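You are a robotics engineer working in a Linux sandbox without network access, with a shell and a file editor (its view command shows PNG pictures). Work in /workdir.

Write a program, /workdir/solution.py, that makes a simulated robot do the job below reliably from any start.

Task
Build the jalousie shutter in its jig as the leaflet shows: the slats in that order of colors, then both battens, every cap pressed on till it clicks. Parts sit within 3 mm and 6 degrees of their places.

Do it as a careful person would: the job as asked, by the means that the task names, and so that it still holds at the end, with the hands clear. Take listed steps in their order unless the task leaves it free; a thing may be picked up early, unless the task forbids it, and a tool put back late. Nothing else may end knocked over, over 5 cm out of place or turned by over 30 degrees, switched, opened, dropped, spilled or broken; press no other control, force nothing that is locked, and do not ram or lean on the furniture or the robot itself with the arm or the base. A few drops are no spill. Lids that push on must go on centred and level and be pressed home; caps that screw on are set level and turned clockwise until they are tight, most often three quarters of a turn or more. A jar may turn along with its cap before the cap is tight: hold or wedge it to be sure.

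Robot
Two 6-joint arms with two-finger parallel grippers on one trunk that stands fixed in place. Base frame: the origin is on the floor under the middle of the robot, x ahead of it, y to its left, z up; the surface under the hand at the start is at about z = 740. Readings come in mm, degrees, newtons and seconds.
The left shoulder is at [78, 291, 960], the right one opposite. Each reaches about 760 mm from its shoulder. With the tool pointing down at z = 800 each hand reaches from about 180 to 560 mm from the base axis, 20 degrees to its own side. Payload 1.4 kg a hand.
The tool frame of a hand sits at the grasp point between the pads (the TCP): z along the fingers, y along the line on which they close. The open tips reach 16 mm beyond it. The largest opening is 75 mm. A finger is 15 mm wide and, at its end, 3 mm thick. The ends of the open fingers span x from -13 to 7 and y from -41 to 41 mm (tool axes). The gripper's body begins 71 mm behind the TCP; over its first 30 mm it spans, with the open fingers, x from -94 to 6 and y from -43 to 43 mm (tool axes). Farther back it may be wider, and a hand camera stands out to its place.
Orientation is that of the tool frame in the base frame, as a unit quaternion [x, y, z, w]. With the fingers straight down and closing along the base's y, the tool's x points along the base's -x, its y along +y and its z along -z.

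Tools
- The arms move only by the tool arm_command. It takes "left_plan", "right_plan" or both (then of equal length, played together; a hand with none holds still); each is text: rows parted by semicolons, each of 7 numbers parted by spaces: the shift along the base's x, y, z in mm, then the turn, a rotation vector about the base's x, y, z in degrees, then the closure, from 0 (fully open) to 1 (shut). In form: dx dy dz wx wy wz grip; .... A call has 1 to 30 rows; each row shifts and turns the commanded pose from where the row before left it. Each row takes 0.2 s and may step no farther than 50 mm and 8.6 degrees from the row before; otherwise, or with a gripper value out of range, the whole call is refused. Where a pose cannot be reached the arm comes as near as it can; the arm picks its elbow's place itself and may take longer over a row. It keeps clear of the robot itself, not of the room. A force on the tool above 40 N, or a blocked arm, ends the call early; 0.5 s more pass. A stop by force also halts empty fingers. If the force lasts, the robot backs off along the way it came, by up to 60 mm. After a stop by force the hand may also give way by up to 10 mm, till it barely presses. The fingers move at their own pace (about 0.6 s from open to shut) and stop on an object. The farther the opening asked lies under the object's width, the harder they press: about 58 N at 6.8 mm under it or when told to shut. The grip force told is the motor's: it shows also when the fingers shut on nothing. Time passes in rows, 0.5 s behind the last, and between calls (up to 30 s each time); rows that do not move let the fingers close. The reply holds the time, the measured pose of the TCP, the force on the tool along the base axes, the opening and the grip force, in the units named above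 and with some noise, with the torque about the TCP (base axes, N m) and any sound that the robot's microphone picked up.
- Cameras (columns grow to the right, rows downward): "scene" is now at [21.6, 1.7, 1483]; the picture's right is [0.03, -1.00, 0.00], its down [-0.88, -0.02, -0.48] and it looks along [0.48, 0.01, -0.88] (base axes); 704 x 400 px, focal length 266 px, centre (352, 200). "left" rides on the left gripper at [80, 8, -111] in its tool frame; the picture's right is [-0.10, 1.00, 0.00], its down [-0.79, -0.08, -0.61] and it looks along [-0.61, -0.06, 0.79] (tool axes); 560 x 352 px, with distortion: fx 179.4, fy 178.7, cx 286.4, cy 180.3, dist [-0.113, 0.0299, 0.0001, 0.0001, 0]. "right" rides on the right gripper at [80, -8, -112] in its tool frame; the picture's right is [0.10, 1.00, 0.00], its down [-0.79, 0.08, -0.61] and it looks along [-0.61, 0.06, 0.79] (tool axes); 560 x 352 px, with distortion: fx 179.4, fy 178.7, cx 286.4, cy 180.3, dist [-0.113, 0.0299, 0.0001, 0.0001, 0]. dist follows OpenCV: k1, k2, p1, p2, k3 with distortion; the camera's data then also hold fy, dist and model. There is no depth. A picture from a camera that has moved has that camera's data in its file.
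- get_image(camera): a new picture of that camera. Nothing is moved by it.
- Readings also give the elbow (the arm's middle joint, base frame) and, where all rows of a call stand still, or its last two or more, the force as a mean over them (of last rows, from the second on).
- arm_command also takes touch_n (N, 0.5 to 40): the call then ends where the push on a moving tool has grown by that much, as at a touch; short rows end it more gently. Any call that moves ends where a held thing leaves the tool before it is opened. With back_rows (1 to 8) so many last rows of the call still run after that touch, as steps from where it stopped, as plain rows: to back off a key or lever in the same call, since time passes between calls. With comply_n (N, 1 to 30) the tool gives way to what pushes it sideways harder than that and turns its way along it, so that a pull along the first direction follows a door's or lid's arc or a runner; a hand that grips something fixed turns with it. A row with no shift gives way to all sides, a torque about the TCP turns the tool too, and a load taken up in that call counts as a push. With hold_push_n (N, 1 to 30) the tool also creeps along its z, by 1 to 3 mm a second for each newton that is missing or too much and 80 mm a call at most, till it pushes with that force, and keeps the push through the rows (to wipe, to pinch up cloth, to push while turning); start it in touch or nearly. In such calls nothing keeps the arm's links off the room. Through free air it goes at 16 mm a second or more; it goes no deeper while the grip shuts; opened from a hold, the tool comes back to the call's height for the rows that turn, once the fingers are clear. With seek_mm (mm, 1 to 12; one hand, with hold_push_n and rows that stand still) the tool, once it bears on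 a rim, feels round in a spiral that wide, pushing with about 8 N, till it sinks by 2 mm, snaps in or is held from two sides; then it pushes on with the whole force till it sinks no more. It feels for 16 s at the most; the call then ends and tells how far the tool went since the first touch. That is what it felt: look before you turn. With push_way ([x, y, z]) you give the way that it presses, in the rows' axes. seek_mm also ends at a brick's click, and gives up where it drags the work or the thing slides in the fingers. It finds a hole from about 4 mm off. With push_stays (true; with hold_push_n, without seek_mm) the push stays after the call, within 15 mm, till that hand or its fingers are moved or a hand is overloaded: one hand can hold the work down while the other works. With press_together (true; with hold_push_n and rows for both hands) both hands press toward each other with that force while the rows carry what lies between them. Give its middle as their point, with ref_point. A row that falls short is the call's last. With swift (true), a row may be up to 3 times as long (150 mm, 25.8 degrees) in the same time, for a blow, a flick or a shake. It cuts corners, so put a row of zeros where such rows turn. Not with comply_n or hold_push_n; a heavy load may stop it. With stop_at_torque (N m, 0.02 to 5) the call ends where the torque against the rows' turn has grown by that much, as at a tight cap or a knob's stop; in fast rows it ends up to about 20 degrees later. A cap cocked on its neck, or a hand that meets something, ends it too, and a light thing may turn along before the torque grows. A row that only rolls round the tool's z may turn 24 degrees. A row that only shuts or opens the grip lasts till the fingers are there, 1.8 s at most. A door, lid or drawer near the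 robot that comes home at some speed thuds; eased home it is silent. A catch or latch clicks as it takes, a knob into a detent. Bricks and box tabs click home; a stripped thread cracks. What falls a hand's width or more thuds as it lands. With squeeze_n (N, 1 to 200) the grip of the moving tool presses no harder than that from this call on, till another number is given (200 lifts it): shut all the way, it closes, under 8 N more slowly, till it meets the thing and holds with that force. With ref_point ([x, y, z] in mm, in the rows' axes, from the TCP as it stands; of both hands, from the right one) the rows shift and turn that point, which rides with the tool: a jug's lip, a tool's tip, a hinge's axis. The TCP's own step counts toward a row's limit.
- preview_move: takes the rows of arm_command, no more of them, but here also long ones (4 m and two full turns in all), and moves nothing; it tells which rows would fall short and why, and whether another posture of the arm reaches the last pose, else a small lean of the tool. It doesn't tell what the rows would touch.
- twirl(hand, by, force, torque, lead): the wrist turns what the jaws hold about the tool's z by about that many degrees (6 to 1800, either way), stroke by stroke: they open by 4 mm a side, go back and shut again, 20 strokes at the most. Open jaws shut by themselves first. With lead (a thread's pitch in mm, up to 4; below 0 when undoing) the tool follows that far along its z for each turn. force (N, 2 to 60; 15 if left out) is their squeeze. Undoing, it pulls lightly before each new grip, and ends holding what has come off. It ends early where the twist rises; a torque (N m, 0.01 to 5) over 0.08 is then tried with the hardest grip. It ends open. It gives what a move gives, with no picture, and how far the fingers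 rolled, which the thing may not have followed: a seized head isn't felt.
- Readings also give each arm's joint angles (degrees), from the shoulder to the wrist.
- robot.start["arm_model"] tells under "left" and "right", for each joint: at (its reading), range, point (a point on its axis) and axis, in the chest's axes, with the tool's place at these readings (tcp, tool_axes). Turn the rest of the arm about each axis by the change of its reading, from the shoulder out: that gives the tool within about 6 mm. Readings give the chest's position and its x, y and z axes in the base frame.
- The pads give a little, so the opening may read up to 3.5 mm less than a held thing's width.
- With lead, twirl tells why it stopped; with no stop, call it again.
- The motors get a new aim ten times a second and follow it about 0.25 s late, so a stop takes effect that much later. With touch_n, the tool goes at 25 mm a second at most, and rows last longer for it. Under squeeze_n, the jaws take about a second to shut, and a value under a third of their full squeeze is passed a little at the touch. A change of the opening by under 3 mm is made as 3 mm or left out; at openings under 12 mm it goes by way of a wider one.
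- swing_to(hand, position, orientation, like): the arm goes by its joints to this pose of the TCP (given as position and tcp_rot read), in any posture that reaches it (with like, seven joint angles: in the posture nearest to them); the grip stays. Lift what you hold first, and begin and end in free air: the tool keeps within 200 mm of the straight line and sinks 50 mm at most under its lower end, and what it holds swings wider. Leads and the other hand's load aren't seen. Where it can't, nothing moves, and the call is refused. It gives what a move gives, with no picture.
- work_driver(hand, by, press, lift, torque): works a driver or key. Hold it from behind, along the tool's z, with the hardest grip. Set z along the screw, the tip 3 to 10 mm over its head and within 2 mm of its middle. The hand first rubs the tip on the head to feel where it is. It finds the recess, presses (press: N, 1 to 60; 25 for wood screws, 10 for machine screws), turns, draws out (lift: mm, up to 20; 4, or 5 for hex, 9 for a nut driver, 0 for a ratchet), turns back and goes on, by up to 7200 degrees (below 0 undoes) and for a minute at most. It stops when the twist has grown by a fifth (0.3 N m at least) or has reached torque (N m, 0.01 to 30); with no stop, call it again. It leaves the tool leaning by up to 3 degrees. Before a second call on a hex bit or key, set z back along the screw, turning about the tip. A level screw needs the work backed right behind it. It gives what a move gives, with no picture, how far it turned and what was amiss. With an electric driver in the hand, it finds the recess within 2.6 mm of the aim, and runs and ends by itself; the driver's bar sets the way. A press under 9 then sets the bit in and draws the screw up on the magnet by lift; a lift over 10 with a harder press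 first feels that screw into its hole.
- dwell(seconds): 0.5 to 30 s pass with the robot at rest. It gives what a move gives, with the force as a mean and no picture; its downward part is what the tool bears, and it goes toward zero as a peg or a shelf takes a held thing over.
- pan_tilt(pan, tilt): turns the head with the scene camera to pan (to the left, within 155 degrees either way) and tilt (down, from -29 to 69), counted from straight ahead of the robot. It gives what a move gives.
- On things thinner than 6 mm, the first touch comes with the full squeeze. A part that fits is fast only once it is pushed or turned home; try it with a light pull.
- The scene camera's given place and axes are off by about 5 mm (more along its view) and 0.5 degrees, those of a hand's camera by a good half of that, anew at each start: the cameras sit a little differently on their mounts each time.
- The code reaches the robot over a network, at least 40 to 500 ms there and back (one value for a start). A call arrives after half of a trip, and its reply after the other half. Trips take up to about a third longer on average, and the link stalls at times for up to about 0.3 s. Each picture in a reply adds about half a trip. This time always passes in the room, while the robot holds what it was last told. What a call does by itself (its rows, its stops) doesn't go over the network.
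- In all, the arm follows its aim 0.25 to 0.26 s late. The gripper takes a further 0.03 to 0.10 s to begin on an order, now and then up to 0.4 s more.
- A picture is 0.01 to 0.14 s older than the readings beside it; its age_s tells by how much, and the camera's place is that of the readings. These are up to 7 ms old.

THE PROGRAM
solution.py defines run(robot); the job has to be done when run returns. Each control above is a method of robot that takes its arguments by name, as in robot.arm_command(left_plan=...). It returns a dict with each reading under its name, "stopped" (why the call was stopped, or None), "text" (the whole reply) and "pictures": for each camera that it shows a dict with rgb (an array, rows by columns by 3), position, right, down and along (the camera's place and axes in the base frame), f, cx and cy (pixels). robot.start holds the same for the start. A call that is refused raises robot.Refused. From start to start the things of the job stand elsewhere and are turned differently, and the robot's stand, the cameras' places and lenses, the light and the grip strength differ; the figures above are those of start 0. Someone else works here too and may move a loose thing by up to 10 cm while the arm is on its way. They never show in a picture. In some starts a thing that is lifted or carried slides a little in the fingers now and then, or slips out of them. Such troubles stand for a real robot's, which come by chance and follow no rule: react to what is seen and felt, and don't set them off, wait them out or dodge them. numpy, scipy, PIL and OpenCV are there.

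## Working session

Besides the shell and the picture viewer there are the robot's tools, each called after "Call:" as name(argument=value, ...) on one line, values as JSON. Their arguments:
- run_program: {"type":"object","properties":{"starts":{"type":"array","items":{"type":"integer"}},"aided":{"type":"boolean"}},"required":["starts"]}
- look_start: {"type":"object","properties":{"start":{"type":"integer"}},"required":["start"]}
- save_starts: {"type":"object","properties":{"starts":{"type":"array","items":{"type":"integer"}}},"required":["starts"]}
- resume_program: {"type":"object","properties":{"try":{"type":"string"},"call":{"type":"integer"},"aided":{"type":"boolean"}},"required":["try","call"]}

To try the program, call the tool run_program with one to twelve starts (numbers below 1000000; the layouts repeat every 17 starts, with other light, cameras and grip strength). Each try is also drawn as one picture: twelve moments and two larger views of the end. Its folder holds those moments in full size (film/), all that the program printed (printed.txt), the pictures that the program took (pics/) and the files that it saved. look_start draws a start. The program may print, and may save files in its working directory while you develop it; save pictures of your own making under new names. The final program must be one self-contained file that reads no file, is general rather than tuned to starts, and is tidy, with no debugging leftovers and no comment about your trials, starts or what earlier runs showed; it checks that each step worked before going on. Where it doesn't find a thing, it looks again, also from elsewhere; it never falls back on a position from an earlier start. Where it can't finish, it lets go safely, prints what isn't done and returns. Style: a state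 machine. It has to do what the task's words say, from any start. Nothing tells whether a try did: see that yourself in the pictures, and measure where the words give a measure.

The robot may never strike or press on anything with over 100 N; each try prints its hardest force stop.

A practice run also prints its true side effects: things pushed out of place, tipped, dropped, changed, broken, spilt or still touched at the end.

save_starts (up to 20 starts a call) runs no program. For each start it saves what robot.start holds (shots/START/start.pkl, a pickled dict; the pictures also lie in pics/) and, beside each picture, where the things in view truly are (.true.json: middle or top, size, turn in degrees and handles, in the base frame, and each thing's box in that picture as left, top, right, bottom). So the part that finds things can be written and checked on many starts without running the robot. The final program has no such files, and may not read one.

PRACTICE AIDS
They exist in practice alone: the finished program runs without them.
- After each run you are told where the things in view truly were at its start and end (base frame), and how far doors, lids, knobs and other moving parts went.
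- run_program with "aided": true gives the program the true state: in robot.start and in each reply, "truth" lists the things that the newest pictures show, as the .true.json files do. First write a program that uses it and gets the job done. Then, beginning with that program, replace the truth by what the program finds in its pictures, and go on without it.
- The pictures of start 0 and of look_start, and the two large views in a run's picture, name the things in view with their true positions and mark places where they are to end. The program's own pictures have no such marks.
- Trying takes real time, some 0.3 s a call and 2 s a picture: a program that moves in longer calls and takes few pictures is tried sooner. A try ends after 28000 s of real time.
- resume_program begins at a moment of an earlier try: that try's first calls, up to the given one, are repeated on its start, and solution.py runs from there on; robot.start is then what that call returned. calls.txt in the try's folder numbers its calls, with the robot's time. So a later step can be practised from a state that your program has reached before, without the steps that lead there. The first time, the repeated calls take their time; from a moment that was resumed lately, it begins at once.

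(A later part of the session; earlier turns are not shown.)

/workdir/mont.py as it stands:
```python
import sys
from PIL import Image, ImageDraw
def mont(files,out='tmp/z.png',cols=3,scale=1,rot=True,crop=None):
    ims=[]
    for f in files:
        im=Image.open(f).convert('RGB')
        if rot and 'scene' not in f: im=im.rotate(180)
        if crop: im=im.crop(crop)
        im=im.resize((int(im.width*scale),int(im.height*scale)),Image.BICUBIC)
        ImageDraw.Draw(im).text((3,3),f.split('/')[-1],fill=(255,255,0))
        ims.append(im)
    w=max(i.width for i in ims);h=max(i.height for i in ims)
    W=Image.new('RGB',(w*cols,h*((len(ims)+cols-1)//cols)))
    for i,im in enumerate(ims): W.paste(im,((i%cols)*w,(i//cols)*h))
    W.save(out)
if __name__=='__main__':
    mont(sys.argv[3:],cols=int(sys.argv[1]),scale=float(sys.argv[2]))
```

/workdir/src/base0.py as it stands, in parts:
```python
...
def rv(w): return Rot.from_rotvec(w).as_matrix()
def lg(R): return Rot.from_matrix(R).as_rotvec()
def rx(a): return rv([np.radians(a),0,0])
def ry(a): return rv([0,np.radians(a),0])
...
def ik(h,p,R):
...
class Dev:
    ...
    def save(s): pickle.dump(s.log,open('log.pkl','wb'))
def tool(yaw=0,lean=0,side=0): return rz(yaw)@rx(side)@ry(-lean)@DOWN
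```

```bash
cd /workdir; python3 -c "
import sys; sys.path.insert(0,'src')
from base0 import *
np.set_printoptions(suppress=True,linewidth=200,precision=1)
L=pickle.load(open('runs/005_start0/log.pkl','rb'))
qp={}
for i,e in enumerate(L):
    if e['name']!='arm_command': continue
    h='left' if 'left_plan' in e['kw'] else 'right'
    pc,Rc=e['cmd'][h]; p=np.array(e['r'][h+'_position']); R=Rot.from_quat(e['r'][h+'_tcp_rot']).as_matrix()
    if e['tag']=='hyst' or i>207: print(i,h[0],e['r']['t'],'dp',pc-qp.get(h,pc),'err',p-pc,np.degrees(lg(R@Rc.T)), e['r'][h+'_force'])
    qp[h]=pc
" | cut -c1-200; ls runs/005_start0/pics/*.png | wc -l;  python3 - <<'EOF'
import glob
from mont import *
f=sorted(glob.glob('/workdir/runs/005_start0/pics/*_left.png'))
mont(f[1:21],cols=4,scale=.85)
EOF
```

```text
53 l 55.0 dp [ 0.2 -1.5  1.1] err [-1.4  0.1  1.4] [-0.1  0.7 -0.7] [-7.8, 5.1, 0.2]
55 l 56.2 dp [ 0.2 -1.5  1.2] err [-1.8 -0.5 -0.1] [-0.1  0.8 -0.5] [3.1, -0.4, 1.4]
57 l 57.6 dp [ 0.2 -1.5  1.2] err [-1.3  0.2 -1.1] [-0.1  0.8 -0.6] [1.7, 1.3, -0.8]
59 l 58.9 dp [ 0.2 -1.5  1.2] err [-3.1 -0.1 -2.4] [ 0.1  0.9 -0.5] [8.4, -2.6, -0.6]
61 l 60.3 dp [ 0.2 -1.5  1.2] err [-1.1 -0.4 -2.1] [-0.1  0.9 -0.6] [-0.2, 1.0, -2.3]
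63 l 61.8 dp [ 0.2 -1.5  1.2] err [-2.   1.  -2.7] [ 0.3  0.8 -0.4] [3.2, -2.3, -1.3]
65 l 63.0 dp [ 0.1 -1.5  1.2] err [-2.1  1.3 -3.3] [ 0.2  1.2 -0.6] [1.2, -0.1, -2.6]
67 l 64.3 dp [ 0.1 -1.5  1.2] err [-2.2  0.2 -3.1] [ 0.3  1.2 -0.7] [5.6, -2.3, -1.9]
69 l 65.6 dp [ 0.1 -1.5  1.2] err [-2.1  0.7 -3.5] [ 0.2  1.1 -0.5] [2.4, -0.8, -2.2]
71 l 66.9 dp [ 0.1 -1.5  1.3] err [-1.9 -0.2 -3.5] [ 0.3  1.2 -0.7] [4.9, -2.5, -2.6]
73 l 68.2 dp [-0.1  1.5 -1.3] err [-1.   0.2 -2.5] [ 0.4  0.5 -0.4] [0.0, -0.4, -1.7]
75 l 69.6 dp [-0.1  1.5 -1.2] err [-0.4 -0.1 -1.8] [ 0.2  0.2 -0. ] [-2.0, 0.4, -2.2]
77 l 70.9 dp [-0.1  1.5 -1.2] err [ 0.3 -0.5 -0.4] [ 0.2 -0.3  0.5] [-2.8, 1.8, -1.9]
79 l 72.2 dp [-0.1  1.5 -1.2] err [ 1.6 -1.6  1.2] [-0.  -0.8  0.5] [-1.2, 0.2, 0.6]
81 l 73.5 dp [-0.2  1.5 -1.2] err [ 2.6 -1.9  3. ] [-0.2 -1.1  0.8] [-1.8, 0.4, 1.4]
83 l 74.8 dp [-0.2  1.5 -1.2] err [ 1.7 -0.9  1.8] [-0.3 -0.8  0.5] [-7.5, 3.4, 0.2]
85 l 76.2 dp [-0.2  1.5 -1.2] err [ 1.8 -1.3  2. ] [-0.2 -0.8  0.5] [-8.0, 3.0, -0.1]
87 l 77.5 dp [-0.2  1.5 -1.2] err [ 2.1 -1.3  2.2] [ 0.  -0.9  0.5] [-8.8, 2.8, 0.2]
89 l 78.8 dp [-0.2  1.5 -1.2] err [ 2.2 -1.2  2.1] [-0.4 -0.8  0.6] [-4.7, 2.1, 1.2]
91 l 80.1 dp [-0.2  1.5 -1.1] err [ 1.6 -1.4  2. ] [-0.  -1.   0.7] [-8.3, 2.1, 0.2]
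93 l 81.5 dp [-0.2  1.5 -1.1] err [ 2.2 -1.4  1.3] [-0.3 -0.8  0.6] [-9.1, 3.0, -0.1]
95 l 82.8 dp [-0.2  1.4 -1.1] err [ 2.4 -1.2  2.3] [-0.3 -0.9  0.4] [-8.1, 3.4, -0.4]
97 l 84.0 dp [-0.2  1.4 -1.1] err [ 2.1 -1.2  2. ] [-0.1 -0.9  0.4] [-9.1, 2.6, -0.5]
99 l 85.3 dp [-0.2  1.4 -1.1] err [ 3.  -0.7  2.5] [-0.4 -0.9  0.6] [-7.6, 3.1, 0.8]
101 l 86.7 dp [-0.3  1.4 -1.1] err [ 2.8 -1.3  2.1] [ 0.  -0.7  0.5] [-8.3, 3.5, -0.9]
103 l 88.0 dp [-0.3  1.4 -1.1] err [ 2.5 -1.1  2.6] [ 0.1 -0.8  0.6] [-2.3, 0.3, 1.1]
105 l 89.4 dp [-0.3  1.4 -1.1] err [ 2.6 -1.   2.3] [ 0.1 -0.8  0.6] [-9.0, 3.8, -0.2]
107 l 90.6 dp [-0.3  1.4 -1.1] err [ 2.5 -1.7  1.7] [-0.  -0.8  0.4] [-8.2, 2.7, 0.1]
109 l 91.9 dp [-0.3  1.4 -1. ] err [ 2.4 -1.6  1.3] [-0.1 -0.9  0.5] [-8.4, 2.8, 0.4]
111 l 93.3 dp [-0.3  1.4 -1. ] err [ 3.2 -1.1  2.1] [-0.1 -1.1  0.6] [-2.6, -0.5, 1.6]
113 l 94.6 dp [ 0.3 -1.4  1. ] err [-0.8  0.2 -0.8] [0.  0.1 0. ] [4.5, -1.4, 0.7]
115 l 95.9 dp [ 0.3 -1.4  1. ] err [-1.4  1.1 -1.7] [ 0.   0.6 -0.3] [-2.7, 2.1, -1.7]
117 l 97.2 dp [ 0.3 -1.4  1.1] err [-2.2  0.9 -2.5] [ 0.1  0.9 -0.5] [8.4, -2.7, -1.4]
119 l 98.5 dp [ 0.3 -1.4  1.1] err [-2.5 -0.1 -2.3] [ 0.1  0.8 -0.6] [8.8, -3.0, -1.3]
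121 l 99.8 dp [ 0.3 -1.4  1.1] err [-3.1 -0.4 -3.2] [ 0.2  1.  -0.4] [9.5, -2.9, -1.2]
123 l 101.1 dp [ 0.3 -1.4  1.1] err [-2.3 -0.7 -3.4] [ 0.2  0.9 -0.7] [9.3, -2.9, -1.4]
125 l 102.4 dp [ 0.2 -1.4  1.1] err [-2.   0.2 -2.1] [ 0.2  0.8 -0.6] [8.7, -3.5, -1.5]
127 l 103.7 dp [ 0.2 -1.4  1.1] err [-2.5  1.2 -1.8] [ 0.1  1.  -0.6] [9.5, -3.9, -0.9]
129 l 105.1 dp [ 0.2 -1.4  1.1] err [-2.1  0.8 -3. ] [ 0.2  1.1 -0.5] [2.2, 0.6, -2.5]
131 l 106.6 dp [ 0.2 -1.5  1.1] err [-2.5  0.7 -2.3] [-0.1  0.9 -0.6] [1.7, -0.1, -1.8]
133 l 107.9 dp [ 0.2 -1.5  1.1] err [-2.3  0.4 -2.6] [-0.   1.1 -0.7] [-1.0, 2.2, -2.5]
135 l 109.2 dp [ 0.2 -1.5  1.2] err [-2.4 -0.4 -2.5] [ 0.2  0.9 -0.4] [9.3, -3.0, -1.6]
137 l 110.7 dp [ -2.9  17.3 -13.2] err [ 2.5 -0.2  1.7] [-0.  -1.1  0.9] [-8.1, 2.9, 1.0]
139 l 111.9 dp [  2.9 -17.3  13.2] err [-5.4  0.1 -3.1] [-0.1  1.7 -1.2] [7.3, -3.4, 0.6]
141 l 113.2 dp [ -2.9  17.3 -13.2] err [ 4.  -0.4  2.1] [ 0.  -1.7  1.3] [-6.7, 2.0, 0.4]
143 l 114.5 dp [  2.9 -17.3  13.2] err [-5.   0.3 -2.7] [-0.2  1.6 -1.2] [7.1, -3.4, -0.6]
145 l 115.8 dp [-0.4  2.9 -2.3] err [-0.3 -0.7  0.2] [-0.3 -0.2  0.3] [-1.5, -0.1, -0.5]
147 l 117.4 dp [-0.4  2.9 -2.3] err [ 1.7 -1.1  2.2] [-0.4 -0.9  0.6] [-8.9, 3.1, -0.4]
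149 l 118.7 dp [-0.5  2.9 -2.2] err [ 2.5 -0.9  2.2] [-0.1 -0.8  0.8] [-8.8, 2.3, 0.2]
151 l 120.0 dp [-0.5  2.9 -2.2] err [ 2.5 -1.2  2.3] [-0.2 -0.9  0.6] [-8.2, 3.6, 1.0]
153 l 121.4 dp [ 0.5 -2.9  2.2] err [-2.   0.6 -2.6] [-0.   0.7 -0.3] [8.5, -2.0, -0.3]
155 l 122.7 dp [ 0.5 -2.9  2.2] err [-2.2  0.7 -2.5] [ 0.   1.1 -0.7] [8.6, -3.0, -1.2]
157 l 124.0 dp [ 0.4 -2.9  2.3] err [-1.7  0.6 -2.8] [ 0.1  0.9 -0.7] [10.2, -3.5, -0.4]
159 l 125.3 dp [ 0.4 -2.9  2.3] err [-1.9  0.5 -2.7] [ 0.3  1.1 -0.6] [8.4, -3.9, -1.1]
208 r 179.5 dp [  0.   0. 120.] err [12.6 -0.4 -3.8] [-0.3 -3.4 -0.5] [-6.3, -0.1, -0.7]
210 r 180.7 dp [0. 0. 0.] err [ 0.5 -0.8 -0.8] [-0.5 -0.5 -0.6] [-8.8, 0.1, -1.7]
212 r 182.2 dp [0. 0. 0.] err [ 0.6 -0.8 -1.2] [-0.3 -0.3 -0.5] [-9.4, 0.3, -1.8]
214 r 183.7 dp [0. 0. 0.] err [ 0.8 -0.7 -0.6] [-0.3 -0.3 -0.5] [-9.7, 0.1, -1.7]
216 r 185.1 dp [0. 0. 0.] err [ 1.  -0.6 -0.9] [-0.3 -0.3 -0.5] [-10.5, 0.2, -1.2]
218 r 186.6 dp [0. 0. 0.] err [ 1.3  0.3 -0.2] [-0.3 -0.3 -0.2] [-0.2, -0.5, 1.3]
220 r 187.9 dp [0. 0. 0.] err [ 1.4 -0.7 -0.5] [-0.3 -0.3 -0.2] [2.7, 0.6, 1.3]
222 r 189.2 dp [0. 0. 0.] err [ 1.2  0.1 -0.6] [-0.3 -0.3 -0.2] [1.6, -0.1, 2.2]
224 r 190.7 dp [0. 0. 0.] err [-1.4 -0.8 -2.1] [-0.3  0.1 -0.3] [7.9, 0.1, 1.2]
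113
```

View /workdir/tmp/z.png

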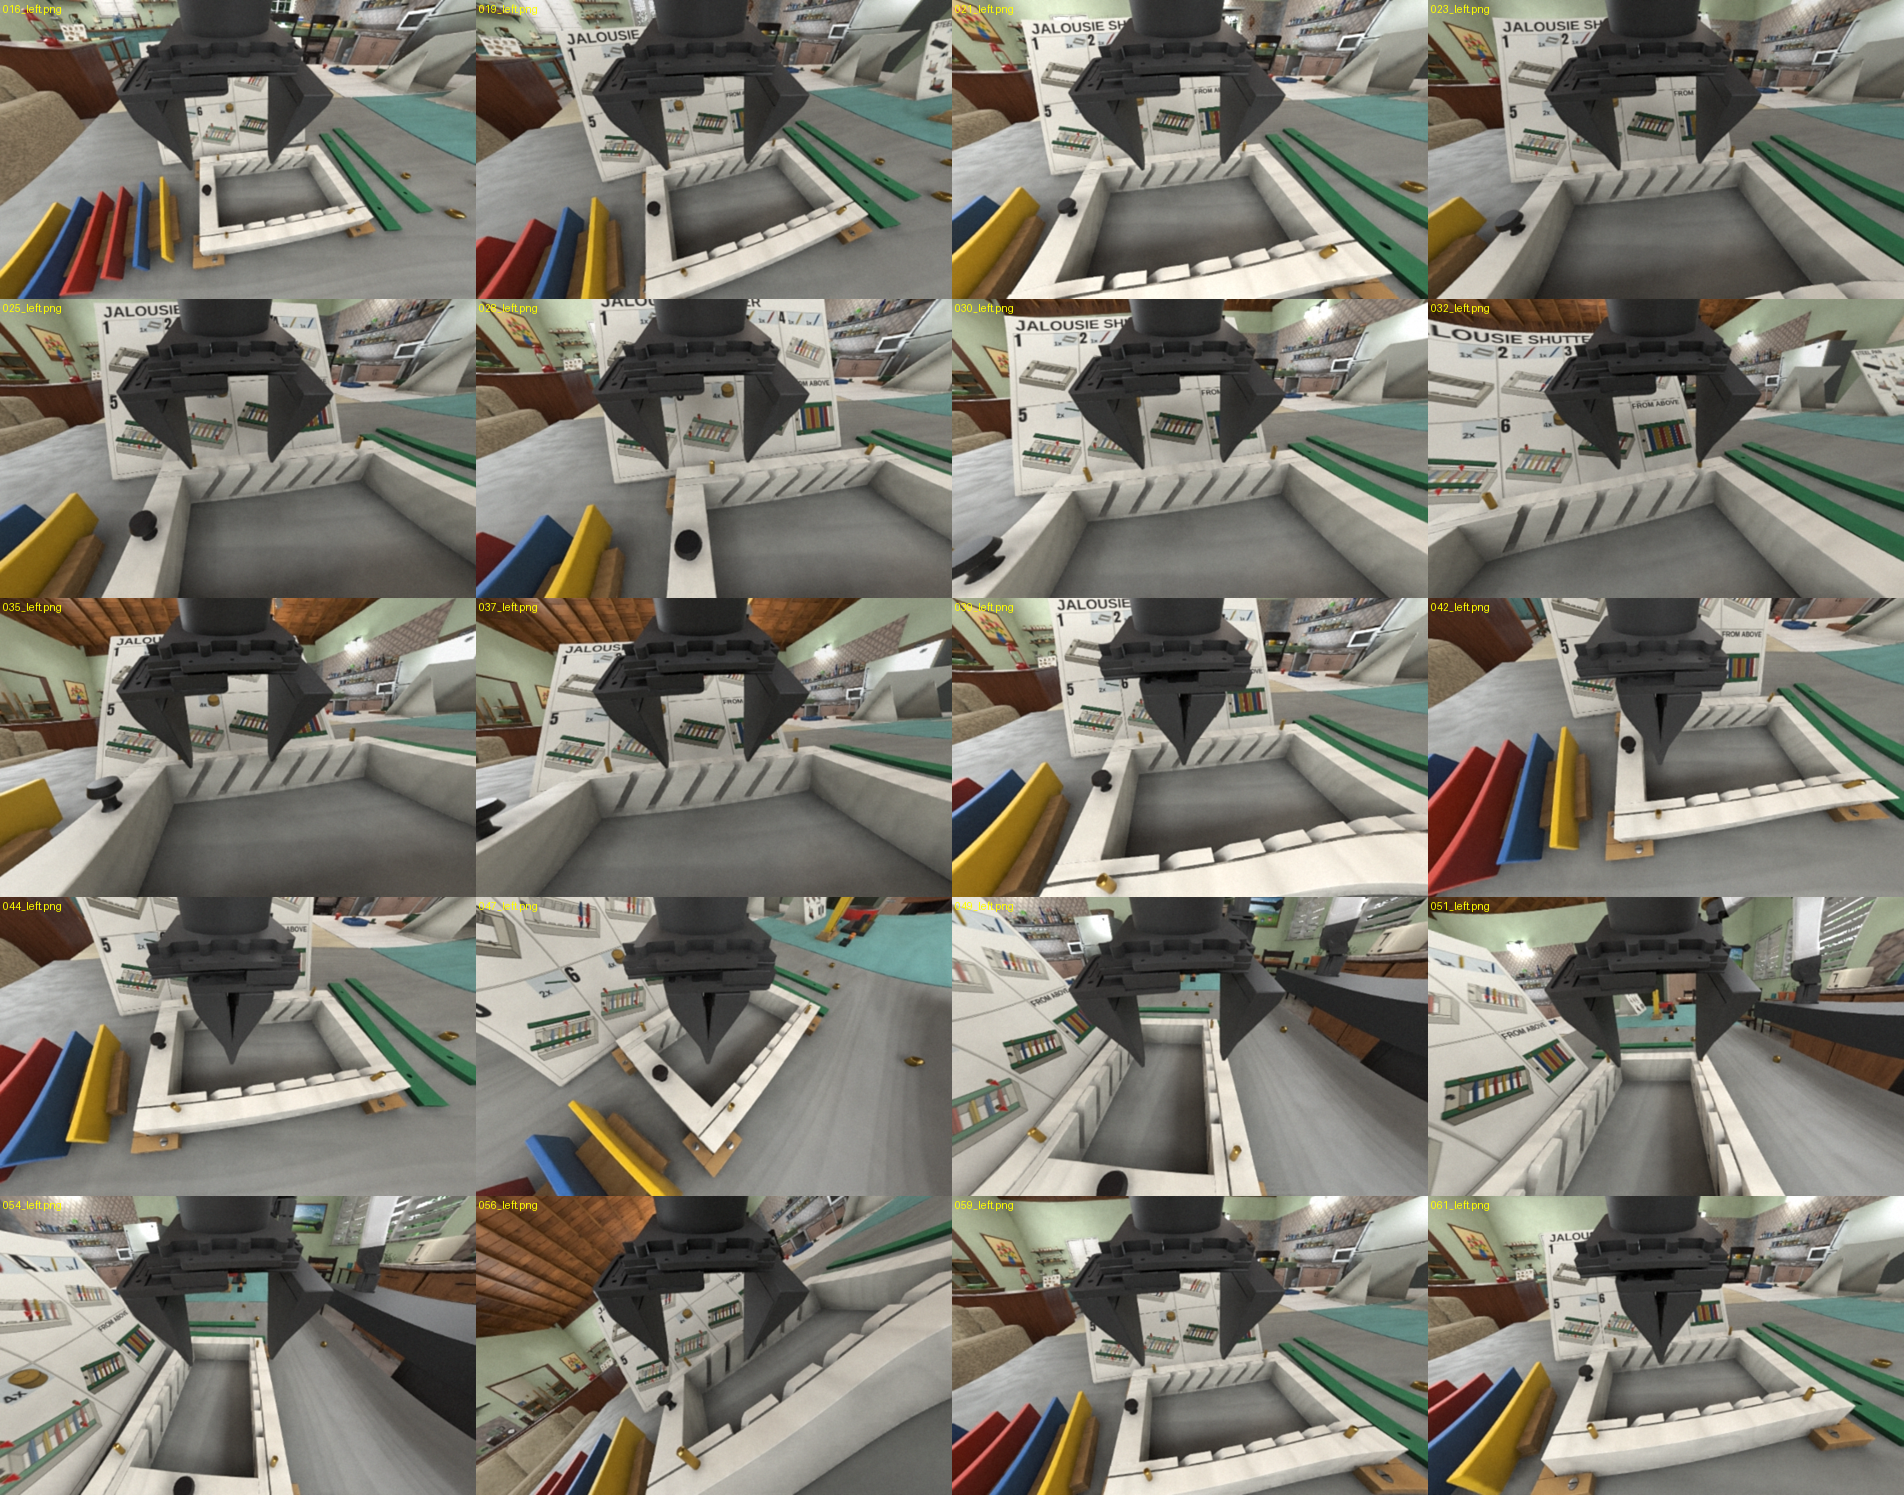

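```bash
cd /workdir; cat > tmp/ba0.py <<'EOF'
import sys,json; sys.path.insert(0,'src')
from base0 import *
from scipy.optimize import least_squares
np.set_printoptions(suppress=True,linewidth=200,precision=2)
def cam(j):
    R=np.array([j['right'],j['down'],j['along']]).T; u,_,v=np.linalg.svd(R); return np.array(j['position']),u@v
def proj(j,p,R,X):
    c=(X-p)@R; x=c[:,:2]/c[:,2:]; r2=(x**2).sum(1,keepdims=True); k=j['dist']
    x=x*(1+k[0]*r2+k[1]*r2**2); return x*[j['f'],j['fy']]+[j['cx'],j['cy']]
def pts(P):
    H,Xi,Yi,Xg,Xp,Yp,Hp=P
    return dict(FRo=(98,-152,H),FLo=(98,152,H),NRo=(-98,-152,H),NLo=(-98,152,H),NLb=(-98,152,0),FRi=(Xi,-Yi,H),FLi=(Xi,Yi,H),NRi=(-Xi,-Yi,H),NLi=(-Xi,Yi,H),FRib=(Xi,-Yi,0),FLib=(Xi,Yi,0),
      pFR=(Xp,-Yp,H),pFL=(Xp,Yp,H),pNR=(-Xp,-Yp,H),pNL=(-Xp,Yp,H),tFR=(Xp,-Yp,Hp),tFL=(Xp,Yp,Hp),tNR=(-Xp,-Yp,Hp),tNL=(-Xp,Yp,Hp),sFR=(Xg,-152,H),sNL=(-Xg,152,H),sNR=(-Xg,-152,H))
obs=[('020',(40,230),0,dict(FRo=(1593,111),FRi=(1548,241),FRib=(1528,409),FLi=(188,457),FLo=(182,314),pFR=(1452,190),tFR=(1455,118),pFL=(345,345),tFL=(317,280),sFR=(1650,173))),
('009',(90,190),607.3,dict(NLo=(107,1015),NRo=(1637,839),NLi=(311,837),NRi=(1452,724),sNL=(150,897),sNR=(1585,747),pNL=(348,912),tNL=(305,888),pNR=(1435,797),tNR=(1474,768),NLb=(218,1040))),
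('018',(60,180),1204.6,dict(FLi=(530,1529),FLib=(598,1682),FRi=(1641,1375),FRib=(1607,1523),FRo=(1657,1288),pFL=(610,1470),tFL=(591,1412),pFR=(1553,1342),tFR=(1560,1280)))]
J=[json.load(open(f'runs/004_start0/pics/{o[0]}_left.json')) for o in obs]
C=np.array([545,80,740.])
def res(x):
    M=pts(x[:7]);r=[]
    for i,(n,o,yo,d) in enumerate(obs):
        p,R=cam(J[i]); e=x[7+6*i:13+6*i]
        uv=np.array([(559-(a/4.978+o[0]-.5),351-((b-yo)/4.978+o[1]-.5)) for a,b in d.values()])
        r+=list((proj(J[i],p+e[:3],rv(np.radians(e[3:]))@R,np.array([M[k] for k in d])+C)-uv).ravel())+list(e/20)
    return r
s=least_squares(res,np.r_[45,67,124,76,85,115,63,np.zeros(18)])
print(s.x[:7],s.x[7:].reshape(3,6),np.std(s.fun))
def back(i,a,b,ax,val):
    n,o,yo,d=obs[i]; j=J[i]; p,R=cam(j); e=s.x[7+6*i:13+6*i]; p=p+e[:3]-C; R=rv(np.radians(e[3:]))@R
    uv=np.array([[[559-(a/4.978+o[0]-.5),351-((b-yo)/4.978+o[1]-.5)]]])
    x=cv2.undistortPointsIter(uv,np.array([[j['f'],0,j['cx']],[0,j['fy'],j['cy']],[0,0,1]]),np.array(j['dist']),None,None,(3,50,1e-9))[0,0]
    v=R@[*x,1]; return p+v*(val-p[ax])/v[ax]
Xi=s.x[1]
for a,b in [(447,403),(655,376),(853,346),(1050,316),(1243,288),(1423,260),(565,555),(757,525),(943,498),(1125,470),(1300,438),(610,553),(797,523),(980,494),(1163,466),(1340,432),(520,392),(720,364),(1110,305),(1295,278),(1475,252)]: print(back(0,a,b,0,Xi))
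for a,b in [(503,827),(682,812),(860,795),(1033,777),(1200,757),(1355,737),(560,818),(742,803),(920,787),(1090,767),(1258,747)]: print(back(1,a,b,2,s.x[0]))
EOF
python3 tmp/ba0.py
```

```text
[ 43.26  66.63 121.14  77.04  83.14 110.02  60.01] [[ -2.1    6.42  -8.02   1.26  -0.31  -2.09]
 [  2.31  11.42  -6.61  -1.5    0.76  -1.92]
 [ -0.12   8.3  -10.04   0.64  -0.75  -1.91]] 0.6831311110539287
[66.63 80.03 44.28]
[66.63 43.74 44.38]
[66.63  8.28 45.85]
[ 66.63 -26.97  46.62]
[ 66.63 -62.16  45.88]
[ 66.63 -96.73  44.4 ]
[66.63 69.38  5.24]
[66.63 34.03  5.08]
[66.63 -1.29  4.91]
[ 66.63 -36.56   4.49]
[ 66.63 -71.64   4.29]
[66.63 61.58  3.83]
[66.63 26.69  4.06]
[66.63 -8.33  4.45]
[ 66.63 -44.01   3.74]
[ 66.63 -79.88   3.68]
[66.63 67.44 44.49]
[66.63 31.98 45.38]
[ 66.63 -37.84  47.06]
[ 66.63 -71.94  46.03]
[  66.63 -107.2    43.71]
[-68.    82.38  43.26]
[-67.65  46.77  43.26]
[-67.35  11.09  43.26]
[-67.24 -24.69  43.26]
[-67.02 -61.23  43.26]
[-66.91 -97.8   43.26]
[-66.96  71.11  43.26]
[-66.81  34.81  43.26]
[-66.88  -1.2   43.26]
[-66.42 -37.06  43.26]
[-66.37 -74.78  43.26]
```

```bash
cd /workdir; cat > tmp/reach.py <<'EOF'
import sys,json; sys.path.insert(0,'src')
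from base0 import *
np.set_printoptions(suppress=True,linewidth=200,precision=1)
def margin(h,p,R):
    q,d=ik(h,p,R)
    return min(515.5-d,(87-abs(q[3]))*3,(165-q[4])*3,(q[4]-15)*3,(117-abs(q[5]))*3)
print('slats: margin(mm) at (lean,offset), hover and home')
for cx,cy in [(545,-20),(545,30),(545,80),(545,130),(545,180),(595,-70),(595,-20),(595,30),(595,80),(595,130),(595,180)]:
  for h in ['left','right']:
    out=[]
    for k in range(6):
        y=cy-105+36*k; best=None
        for lean,e in [(15,0),(25,0),(25,-20),(35,-20),(35,-40),(45,-45)]:
            R=tool(0,lean,35); u=rx(35)@[0,0,1]
            m=min(margin(h,np.array([cx+e,y,783])+u*t,R) for t in(0,60))
            if m>15: best=(lean,e,int(m));break
        out.append(best or int(m))
    print(cx,cy,h,out)
print('far batten: min beta for margin>8')
for cx,cy in [(545,-20),(545,30),(545,80),(545,130),(545,180),(595,-70),(595,-20),(595,30),(595,80),(595,130),(595,180)]:
  for h in ['left','right']:
    s=1 if h=='right' else -1
    out=[]
    for e in [0,50,80,130]:
      b=None
      for beta in range(0,50,2):
        for al in [0,10,20,30,40,-10,-20]:
            R=ry(-beta)@tool(90*s,al); 
            if min(margin(h,np.array([cx+83,cy-s*e,z])-R@[0,0,11],R) for z in(795,812))>8: b=(e,beta,al);break
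        if b:break
      out.append(b)
    print(cx,cy,h,out)
print('caps on pins: min lean')
for cx,cy in [(545,-20),(545,30),(545,80),(545,130),(545,180),(595,-70),(595,-20),(595,30),(595,80),(595,130),(595,180)]:
  for h in ['left','right']:
    s=1 if h=='right' else -1
    out=[]
    for X,Y in [(83,110),(83,-110),(-83,110),(-83,-110)]:
        b=None;p=np.array([cx+X,cy+Y,802]);yaw=np.degrees(np.arctan2(p[1]+300*s,p[0]-60))
        for al in range(0,70,2):
            R=tool(yaw,al)
            if min(margin(h,p+[0,0,z]-R@[0,0,10],R) for z in(0,20))>8: b=al;break
        out.append(b)
    print(cx,cy,h,out)
EOF
python3 tmp/reach.py
```

```text
slats: margin(mm) at (lean,offset), hover and home
545 -20 left [-111, -78, -46, -14, (45, -45, 16), (45, -45, 47)]
545 -20 right [(15, 0, 68), (15, 0, 66), (15, 0, 61), (15, 0, 52), (15, 0, 39), (15, 0, 25)]
545 30 left [-66, -33, -2, (45, -45, 28), (45, -45, 59), (35, -20, 28)]
545 30 right [(15, 0, 65), (15, 0, 58), (15, 0, 47), (15, 0, 34), (15, 0, 19), (25, 0, 34)]
545 80 left [-21, 10, (45, -45, 40), (35, -40, 25), (35, -20, 38), (25, -20, 20)]
545 80 right [(15, 0, 54), (15, 0, 42), (15, 0, 28), (25, 0, 46), (25, 0, 26), (25, -20, 21)]
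545 130 left [(45, -45, 22), (45, -45, 52), (35, -20, 22), (35, -20, 48), (25, -20, 29), (25, 0, 34)]
545 130 right [(15, 0, 37), (15, 0, 22), (25, 0, 38), (25, 0, 18), (35, -20, 36), (35, -40, 25)]
545 180 left [(35, -40, 18), (35, -20, 32), (25, -20, 15), (25, 0, 22), (25, 0, 42), (15, 0, 16)]
545 180 right [(15, 0, 16), (25, 0, 31), (25, -20, 26), (35, -20, 27), (35, -40, 15), 6]
595 -70 left [-178, -146, -114, -83, -52, -22]
595 -70 right [(15, 0, 16), (15, 0, 18), (15, 0, 18), (15, 0, 15), (25, 0, 46), (25, 0, 35)]
595 -20 left [-133, -102, -71, -40, -11, (45, -45, 17)]
595 -20 right [(15, 0, 18), (15, 0, 17), (25, 0, 52), (25, 0, 42), (25, 0, 30), (25, 0, 15)]
595 30 left [-90, -59, -29, 0, (45, -45, 28), (45, -45, 54)]
595 30 right [(15, 0, 16), (25, 0, 49), (25, 0, 38), (25, 0, 24), (25, -20, 27), (35, -20, 37)]
595 80 left [-47, -17, 11, (45, -45, 38), (35, -40, 17), (35, -20, 25)]
595 80 right [(25, 0, 45), (25, 0, 33), (25, 0, 19), (25, -20, 20), (35, -20, 29), (35, -40, 23)]
595 130 left [-6, (45, -45, 21), (45, -45, 48), (35, -40, 26), (35, -20, 33), (35, -20, 54)]
595 130 right [(25, 0, 27), (25, -20, 30), (35, -20, 42), (35, -20, 21), (45, -45, 38), 12]
595 180 left [(45, -45, 32), (45, -45, 58), (35, -20, 20), (35, -20, 41), (25, -20, 16), (25, 0, 15)]
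595 180 right [(25, -20, 24), (35, -20, 34), (35, -40, 28), (45, -45, 28), 2, -24]
far batten: min beta for margin>8
545 -20 left [(0, 20, 40), (50, 16, 40), (80, 14, 40), (130, 12, 40)]
545 -20 right [(0, 18, 40), (50, 14, 40), (80, 12, 40), (130, 12, 30)]
545 30 left [(0, 16, 40), (50, 14, 40), (80, 12, 40), (130, 12, 30)]
545 30 right [(0, 22, 40), (50, 18, 40), (80, 16, 40), (130, 12, 40)]
545 80 left [(0, 14, 40), (50, 12, 40), (80, 12, 30), (130, 12, 20)]
545 80 right [(0, 28, 40), (50, 22, 40), (80, 18, 40), (130, 16, 40)]
545 130 left [(0, 12, 40), (50, 12, 30), (80, 12, 20), (130, 12, 10)]
545 130 right [(0, 38, 40), (50, 28, 40), (80, 24, 40), (130, 18, 40)]
545 180 left [(0, 12, 30), (50, 12, 20), (80, 12, 10), (130, 12, 0)]
545 180 right [None, (50, 38, 40), (80, 32, 40), (130, 24, 40)]
595 -70 left [(0, 42, 40), (50, 34, 40), (80, 32, 40), (130, 28, 40)]
595 -70 right [(0, 26, 40), (50, 24, 40), (80, 24, 30), (130, 24, 20)]
595 -20 left [(0, 34, 40), (50, 30, 40), (80, 28, 40), (130, 24, 40)]
595 -20 right [(0, 30, 40), (50, 26, 40), (80, 26, 30), (130, 24, 30)]
595 30 left [(0, 30, 40), (50, 26, 40), (80, 24, 40), (130, 24, 30)]
595 30 right [(0, 36, 40), (50, 30, 40), (80, 28, 40), (130, 26, 30)]
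595 80 left [(0, 26, 40), (50, 24, 40), (80, 24, 30), (130, 24, 20)]
595 80 right [(0, 44, 40), (50, 36, 40), (80, 32, 40), (130, 28, 40)]
595 130 left [(0, 24, 40), (50, 24, 20), (80, 24, 20), (130, 24, 10)]
595 130 right [None, (50, 44, 40), (80, 38, 40), (130, 32, 40)]
595 180 left [(0, 24, 20), (50, 24, 10), (80, 24, 10), (130, 24, 0)]
595 180 right [None, None, None, (130, 38, 40)]
caps on pins: min lean
545 -20 left [32, 58, 0, 28]
545 -20 right [52, 28, 22, 0]
545 30 left [28, 50, 0, 20]
545 30 right [60, 32, 30, 0]
545 80 left [26, 44, 0, 12]
545 80 right [None, 36, 38, 4]
545 130 left [24, 38, 0, 6]
545 130 right [None, 42, 48, 10]
545 180 left [22, 32, 0, 0]
545 180 right [None, 48, 58, 18]
595 -70 left [46, None, 12, 44]
595 -70 right [56, 36, 22, 0]
595 -20 left [42, None, 8, 36]
595 -20 right [64, 40, 30, 4]
595 30 left [38, 62, 4, 28]
595 30 right [None, 42, 36, 8]
595 80 left [36, 54, 0, 22]
595 80 right [None, 48, 46, 14]
595 130 left [34, 48, 0, 14]
595 130 right [None, 54, 56, 20]
595 180 left [34, 44, 0, 10]
595 180 right [None, 60, None, 26]
```

```bash
cd /workdir; cat > tmp/ed0.py <<'EOF'
import sys,json; sys.path.insert(0,'src')
from base0 import *
np.set_printoptions(suppress=True,linewidth=200,precision=2)
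class Cam:
    def __init__(s,j):
        R=np.array([j['right'],j['down'],j['along']]).T; u,_,v=np.linalg.svd(R); s.R=u@v; s.p=np.array(j['position'],float)
        s.f=np.array([j['f'],j.get('fy',j['f'])]); s.c=np.array([j['cx'],j['cy']]); s.k=np.array(j.get('dist',[0]*5),float)
        s.rgb=j['rgb']; s.img=s.rgb.astype(np.float32); s.lum=s.img.mean(2); s.p0=s.p.copy(); s.R0=s.R.copy()
        s.mask=np.zeros(s.lum.shape,bool)
    def proj(s,X):
        c=(X-s.p)@s.R; x=c[:,:2]/np.maximum(c[:,2:],1); r2=np.minimum((x**2).sum(1,keepdims=True),25); k=s.k
        xy=x[:,:1]*x[:,1:]
        x=x*(1+k[0]*r2+k[1]*r2**2)+np.c_[2*k[2]*xy+k[3]*(r2+2*x[:,:1]**2),k[2]*(r2+2*x[:,1:]**2)+2*k[3]*xy]
        return x*s.f+s.c
    def jac(s,X):
        u=s.proj(X); return u,np.stack([(s.proj(X+e*.01)-u)/.01 for e in np.eye(3)],2)
def samp(img,uv): 
    sh=uv.shape[:-1]; m=uv.reshape(sh[0],-1,2).astype(np.float32)
    return cv2.remap(img,m[...,0],m[...,1],cv2.INTER_LINEAR,borderMode=cv2.BORDER_REPLICATE).reshape(sh+img.shape[2:])
G=dict(H=44,Xi=67,Yi=122,Xo=98,Yo=152,y0=-104.5,pitch=35.5,sl=35,gw=4.2,Xp=83,Yp=110,Yp2=110,rp=3,Xg=76.5)
def frame_edges(g):
    # a, b, vector into the bright side, face that must be seen, kind
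    H,Xi,Yi,Xo,Yo=g['H'],g['Xi'],g['Yi'],g['Xo'],g['Yo']; E=[]; t=np.tan(np.radians(g['sl'])); hw=g['gw']/np.cos(np.radians(g['sl']))
    def add(a,b,br,face,n,kind=0):
        a=np.array(a,float);b=np.array(b,float)
        for f in (np.arange(n)+.5)/n: E.append([*(a+(b-a)*f),*((b-a)/np.linalg.norm(b-a)),*br,*face,kind])
    up=(0,0,1)
    add((-Xo,-148,H),(-Xo,148,H),(1,0,0),up,40)
    for s in(1,-1):
        add((-94,s*Yo,H),(94,s*Yo,H),(0,-s,0),up,26)
        add((-63,s*Yi,H),(63,s*Yi,H),(0,s,0),up,22)
        add((-60,s*Yi,0),(60,s*Yi,0),up,(0,-s,0),14,1)
        add((s*Xi,-115,0),(s*Xi,115,0),up,(-s,0,0),26,1)
        add((s*Xi,90,H),(s*Xi,118,H),(s,0,0),up,5)
        for k in range(6):
            y=g['y0']+k*g['pitch']
            if k<5: add((s*Xi,y+11,H),(s*Xi,y+24,H),(s,0,0),up,4)
            for w in(1,-1): add((s*Xi,y+w*hw+t*(H-8),8),(s*Xi,y+w*hw+t*10,H-10),(0,w,0),(-s,0,0),6,2)
        for w in(1,-1):
            yp=g['Yp'] if w>0 else -g['Yp2']
            for side in(1,-1): add((s*g['Xp'],yp,H+3),(s*g['Xp'],yp,H+12),(side,0,0),(0,0,0),4,3)
    add((-Xo,-115,0),(-Xo,115,0),up,(-1,0,0),20,1)
    return np.array(E)
def boxes(g):
    H,Xi,Yi,Xo,Yo=g['H'],g['Xi'],g['Yi'],g['Xo'],g['Yo']
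    return np.array([[[Xi,-Yo,0],[Xo,Yo,H]],[[-Xo,-Yo,0],[-Xi,Yo,H]],[[-Xo,Yi,0],[Xo,Yo,H]],[[-Xo,-Yo,0],[Xo,-Yi,H]],[[-12,125,H],[12,149,65]]],float)
def hidden(X,c,B):
    d=c-X; d=np.where(np.abs(d)<1e-6,1e-6,d); o=X+d/np.linalg.norm(d,axis=1)[:,None]*1.0
    t0=(B[None,:,0]+.01-o[:,None])/d[:,None]; t1=(B[None,:,1]-.01-o[:,None])/d[:,None]
    a=np.minimum(t0,t1).max(2); b=np.maximum(t0,t1).min(2)
    return ((a<b)&(b>0)&(a<1)).any(1)
def points(cam,g,C):
    E=frame_edges(g); X=E[:,:3].copy(); T=E[:,3:6]; Br=E[:,6:9].copy(); c=cam.p-C
    pin=E[:,12]==3; v=np.cross(c-X[pin],[0,0,1]); v/=np.linalg.norm(v,axis=1)[:,None]; v*=E[pin,6:7]
    X[pin]+=v*g['rp']; Br[pin]=v
    return E,X,T,Br
def visible(cam,g,C):
    E,X,T,Br=points(cam,g,C); c=cam.p-C; d=c-X; d/=np.linalg.norm(d,axis=1)[:,None]
    vis=(((d*E[:,9:12]).sum(1)>.12)|(E[:,12]==3))&~hidden(X,c,boxes(g))&(((X+C-cam.p)@cam.R)[:,2]>30)
    u,J=cam.jac(X+C); h,w=cam.lum.shape
    vis&=(u[:,0]>4)&(u[:,1]>4)&(u[:,0]<w-5)&(u[:,1]<h-5)
    ui=np.clip(u,0,[w-1,h-1]).astype(int); vis&=~cam.mask[ui[:,1],ui[:,0]]
    t=np.einsum('nij,nj->ni',J,T); t/=np.linalg.norm(t,axis=1)[:,None]+1e-9; n=np.c_[-t[:,1],t[:,0]]
    n*=np.sign((n*np.einsum('nij,nj->ni',J,Br)).sum(1))[:,None]
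    return vis,E,X+C,u,J,t,n
def measure(cam,u,t,n,kind,rad,sig):
    s=np.arange(-rad-1,rad+1.01,.5)
    uv=u[:,None,None]+n[:,None,None]*s[None,:,None,None]+t[:,None,None]*np.array([-1,0,1.])[None,None,:,None]
    P=samp(cam.img,uv).mean(2); f=np.where(kind[:,None]==3,P[...,2],P.mean(2))
    d=(f[:,2:]-f[:,:-2]); d=(d[:,:-2]+2*d[:,1:-1]+d[:,2:])/4; s=s[2:-2]
    sc=np.where((d[:,1:-1]>=d[:,:-2])&(d[:,1:-1]>d[:,2:]),np.sqrt(np.maximum(d[:,1:-1],0))*np.exp(-.5*(s[1:-1]/sig)**2),0)
    i=sc.argmax(1)+1; a=np.arange(len(u)); l,m,r=d[a,i-1],d[a,i],d[a,i+1]
    off=s[i]+.25*(l-r)/np.minimum(l-2*m+r,-1e-6)
    return off,np.where(sc.max(1)>0,m,0)
def gripmask(cam,h):
    dark=(cv2.GaussianBlur(cam.lum,(0,0),1)<75).astype(np.uint8); dark[:140]=0
    dark=cv2.morphologyEx(dark,cv2.MORPH_OPEN,np.ones((2,2),np.uint8))
    n,lab=cv2.connectedComponents(dark); l=np.bincount(lab[270:290,240:330].ravel()); l[0]=0
    cam.mask=cv2.dilate((lab==l.argmax()).astype(np.uint8),np.ones((9,9),np.uint8))>0
def coarse(cam,g,C):
    L=cv2.GaussianBlur(cam.lum,(0,0),1.5); gx=cv2.Sobel(L,cv2.CV_32F,1,0)/8; gy=cv2.Sobel(L,cv2.CV_32F,0,1)/8; Gr=np.dstack([gx,gy]); Gr[cam.mask]=0
    m=cam.mask; cam.mask=m&False; vis,E,X,u,J,t,n=visible(cam,g,C); cam.mask=m; X=X[vis];n=n[vis];t=t[vis];R0=cam.R.copy(); best=[]
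    A=np.stack([np.einsum('nij,nj->ni',J[vis],np.cross(X-cam.p,R0[:,k])) for k in range(3)],2)*np.pi/180
    W=np.array([[a,b,c] for a in np.arange(-6,6.1,.6) for b in np.arange(-6,6.1,.6) for c in np.arange(-5,5.1,1.25)])
    uv=u[vis][None]+np.einsum('nik,wk->wni',A,W); gr=samp(Gr,uv)
    sc=np.tanh(((gr*n).sum(2)-np.abs((gr*t).sum(2)))/4).sum(1)
    cam.R=R0@rv(np.radians(W[sc.argmax()]))
def fit(cam,g,C,sched=(6,5,4,3,2,2,1.5,1.5),prior=(10,3)):
    for rad in sched:
        vis,E,X,u,J,t,n=visible(cam,g,C); i=np.flatnonzero(vis)
        off,st=measure(cam,u[i],t[i],n[i],E[i,12],np.ceil(rad+1),rad)
        gx=np.einsum('ni,nij->nj',n[i],J[i]); A=-np.c_[gx,np.cross(X[i]-cam.p,gx)]
        w0=np.clip((st-2)/8,0,1)*np.where(E[i,12]==1,.3,1); dx=np.zeros(6)
        P=np.diag([1/prior[0]**2]*3+[1/np.radians(prior[1])**2]*3); x0=np.r_[cam.p-cam.p0,lg(cam.R@cam.R0.T)]
        for k in range(4):
            w=w0/(1+((off-A@dx)/(rad/3))**2)**2/.5**2
            Hs=A.T@(A*w[:,None])+P; dx=np.linalg.solve(Hs,A.T@(w*off)-P@x0)
        cam.p=cam.p+dx[:3]; cam.R=rv(dx[3:])@cam.R
    return dict(i=i,off=off-A@dx,w=w,n=n[i],uv=u[i]+n[i]*off[:,None],H=Hs,A=A,kind=E[i,12],st=st)
def draw(cam,r,s=3):
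    im=cv2.resize(cam.rgb,None,fx=s,fy=s,interpolation=cv2.INTER_CUBIC)
    for u,o,w,n in zip(r['uv'],r['off'],r['w'],r['n']):
        p=((u-n*o+.5)*s-.5).round().astype(int); cv2.circle(im,tuple(map(int,p)),1,(0,255,0) if w>1 else (255,0,0),-1)
    return im[::-1,::-1]
EOF
cat > tmp/fit1.py <<'EOF'
import sys; sys.path.insert(0,'tmp')
from ed0 import *
from PIL import Image
L=pickle.load(open('runs/005_start0/log.pkl','rb')); C=np.array([545,80,740.])
out=[];ims=[]
for k,e in enumerate(L):
    if e['name']=='get_image' and e['tag'] in('view','h0','hyst'):
        h=e['kw']['camera']; cam=Cam(e['r']['pictures'][h]); gripmask(cam,h)
        if h=='left': cam.p=cam.p+[0,8,-8]
        coarse(cam,G,C); r=fit(cam,G,C); out.append((k,h,e['tag'],cam,e['state']))
        if e['tag']!='hyst':
            print(k,h,len(r['i']),(r['w']>1).sum(),'rms %.2f'%np.sqrt((r['w']*r['off']**2).sum()/r['w'].sum()),cam.p-cam.p0,np.degrees(lg(cam.R@cam.R0.T)),np.sqrt(np.diag(np.linalg.inv(r['H'])))[:3])
            ims.append(draw(cam,r))
pickle.dump(out,open('tmp/cams.pkl','wb'))
Image.fromarray(np.vstack([ims[2][500:],ims[13][300:900],ims[22][300:]])).save('tmp/z.png')
EOF
python3 tmp/fit1.py
```

```text
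14 left 342 254 rms 0.19 [ 2.14  7.64 -4.14] [-1.07  0.36 -2.02] [0.56 0.92 0.89]
16 left 302 227 rms 0.20 [ 3.06  5.55 -1.66] [-0.01  0.64 -1.5 ] [0.38 0.6  0.53]
18 left 296 193 rms 0.19 [ 2.07  5.14 -1.96] [ 0.36  0.8  -1.98] [0.21 0.44 0.18]
20 left 246 136 rms 0.19 [ 1.35  4.48 -1.8 ] [ 0.53  0.82 -2.02] [0.22 0.42 0.14]
22 left 208 117 rms 0.20 [ 2.29  6.13 -2.22] [ 0.47  1.25 -1.47] [0.44 0.37 0.34]
24 left 189 130 rms 0.22 [ 2.55  6.92 -1.58] [-0.15  1.07 -1.42] [0.89 0.3  0.64]
26 left 210 115 rms 0.22 [ 2.73  5.99 -3.11] [ 0.82  1.2  -1.82] [0.33 0.48 0.21]
28 left 187 96 rms 0.22 [ 2.98  4.48 -3.93] [ 1.14  0.69 -1.76] [0.28 0.52 0.3 ]
30 left 197 105 rms 0.22 [ 0.23  5.46 -2.54] [ 1.01  1.32 -1.46] [0.44 0.44 0.26]
32 left 209 101 rms 0.24 [ 1.92  4.47 -2.29] [ 1.28  0.96 -1.6 ] [0.27 0.55 0.27]
34 left 275 182 rms 0.20 [ 2.45  5.41 -3.01] [ 0.33  0.77 -1.68] [0.15 0.37 0.23]
36 left 254 197 rms 0.20 [ 3.47  5.71 -2.56] [-0.78  0.33 -1.48] [0.24 0.4  0.48]
38 left 278 200 rms 0.20 [ 3.5   4.36 -2.09] [-0.52  0.36 -1.74] [0.24 0.5  0.31]
40 left 195 159 rms 0.18 [ 2.91  2.88 -7.65] [-1.3   0.09 -1.65] [0.77 0.37 0.88]
42 left 228 170 rms 0.18 [ 3.87  2.15 -4.5 ] [-0.14  0.47 -1.47] [0.49 0.14 0.34]
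44 left 283 189 rms 0.18 [ 3.92 -0.39 -4.06] [ 0.15  0.23 -1.64] [0.44 0.35 0.27]
46 left 254 191 rms 0.19 [ 2.29 -0.72 -6.  ] [-0.49  0.12 -1.7 ] [0.73 0.24 0.47]
48 left 221 134 rms 0.22 [ 2.91  7.   -0.94] [ 1.09  1.78 -1.75] [0.12 0.35 0.28]
50 left 335 229 rms 0.21 [ 1.21  4.59 -2.86] [ 0.55  0.65 -1.99] [0.25 0.58 0.41]
52 left 337 217 rms 0.22 [ 2.03  5.99 -1.24] [ 0.52  0.79 -1.82] [0.17 0.51 0.3 ]
177 right 336 253 rms 0.18 [-10.17  -2.61  -4.14] [ 3.31 -0.81 -1.3 ] [0.54 0.67 1.01]
179 right 303 215 rms 0.18 [-9.26 -3.94 -4.21] [ 3.3  -0.7  -0.76] [0.27 0.32 0.54]
181 right 246 95 rms 0.26 [ 7.69 -5.2  -7.45] [4.03 0.1  0.06] [0.31 0.45 0.74]
183 right 249 114 rms 0.17 [ 0.82 -4.17  1.27] [ 2.52 -0.49 -0.22] [0.15 0.41 0.34]
185 right 237 115 rms 0.17 [ 1.71 -5.54 -1.43] [ 2.7  -0.25  0.  ] [0.13 0.81 0.31]
187 right 266 191 rms 0.19 [-6.82 -6.99 -2.67] [ 2.9  -0.87 -0.77] [0.19 0.09 0.34]
189 right 177 144 rms 0.21 [-5.7  -6.8  -5.35] [ 2.87 -0.08 -1.6 ] [0.57 0.2  0.67]
191 right 228 154 rms 0.22 [-6.8  -7.41 -6.01] [ 2.68 -0.27 -0.91] [0.45 0.2  0.42]
```

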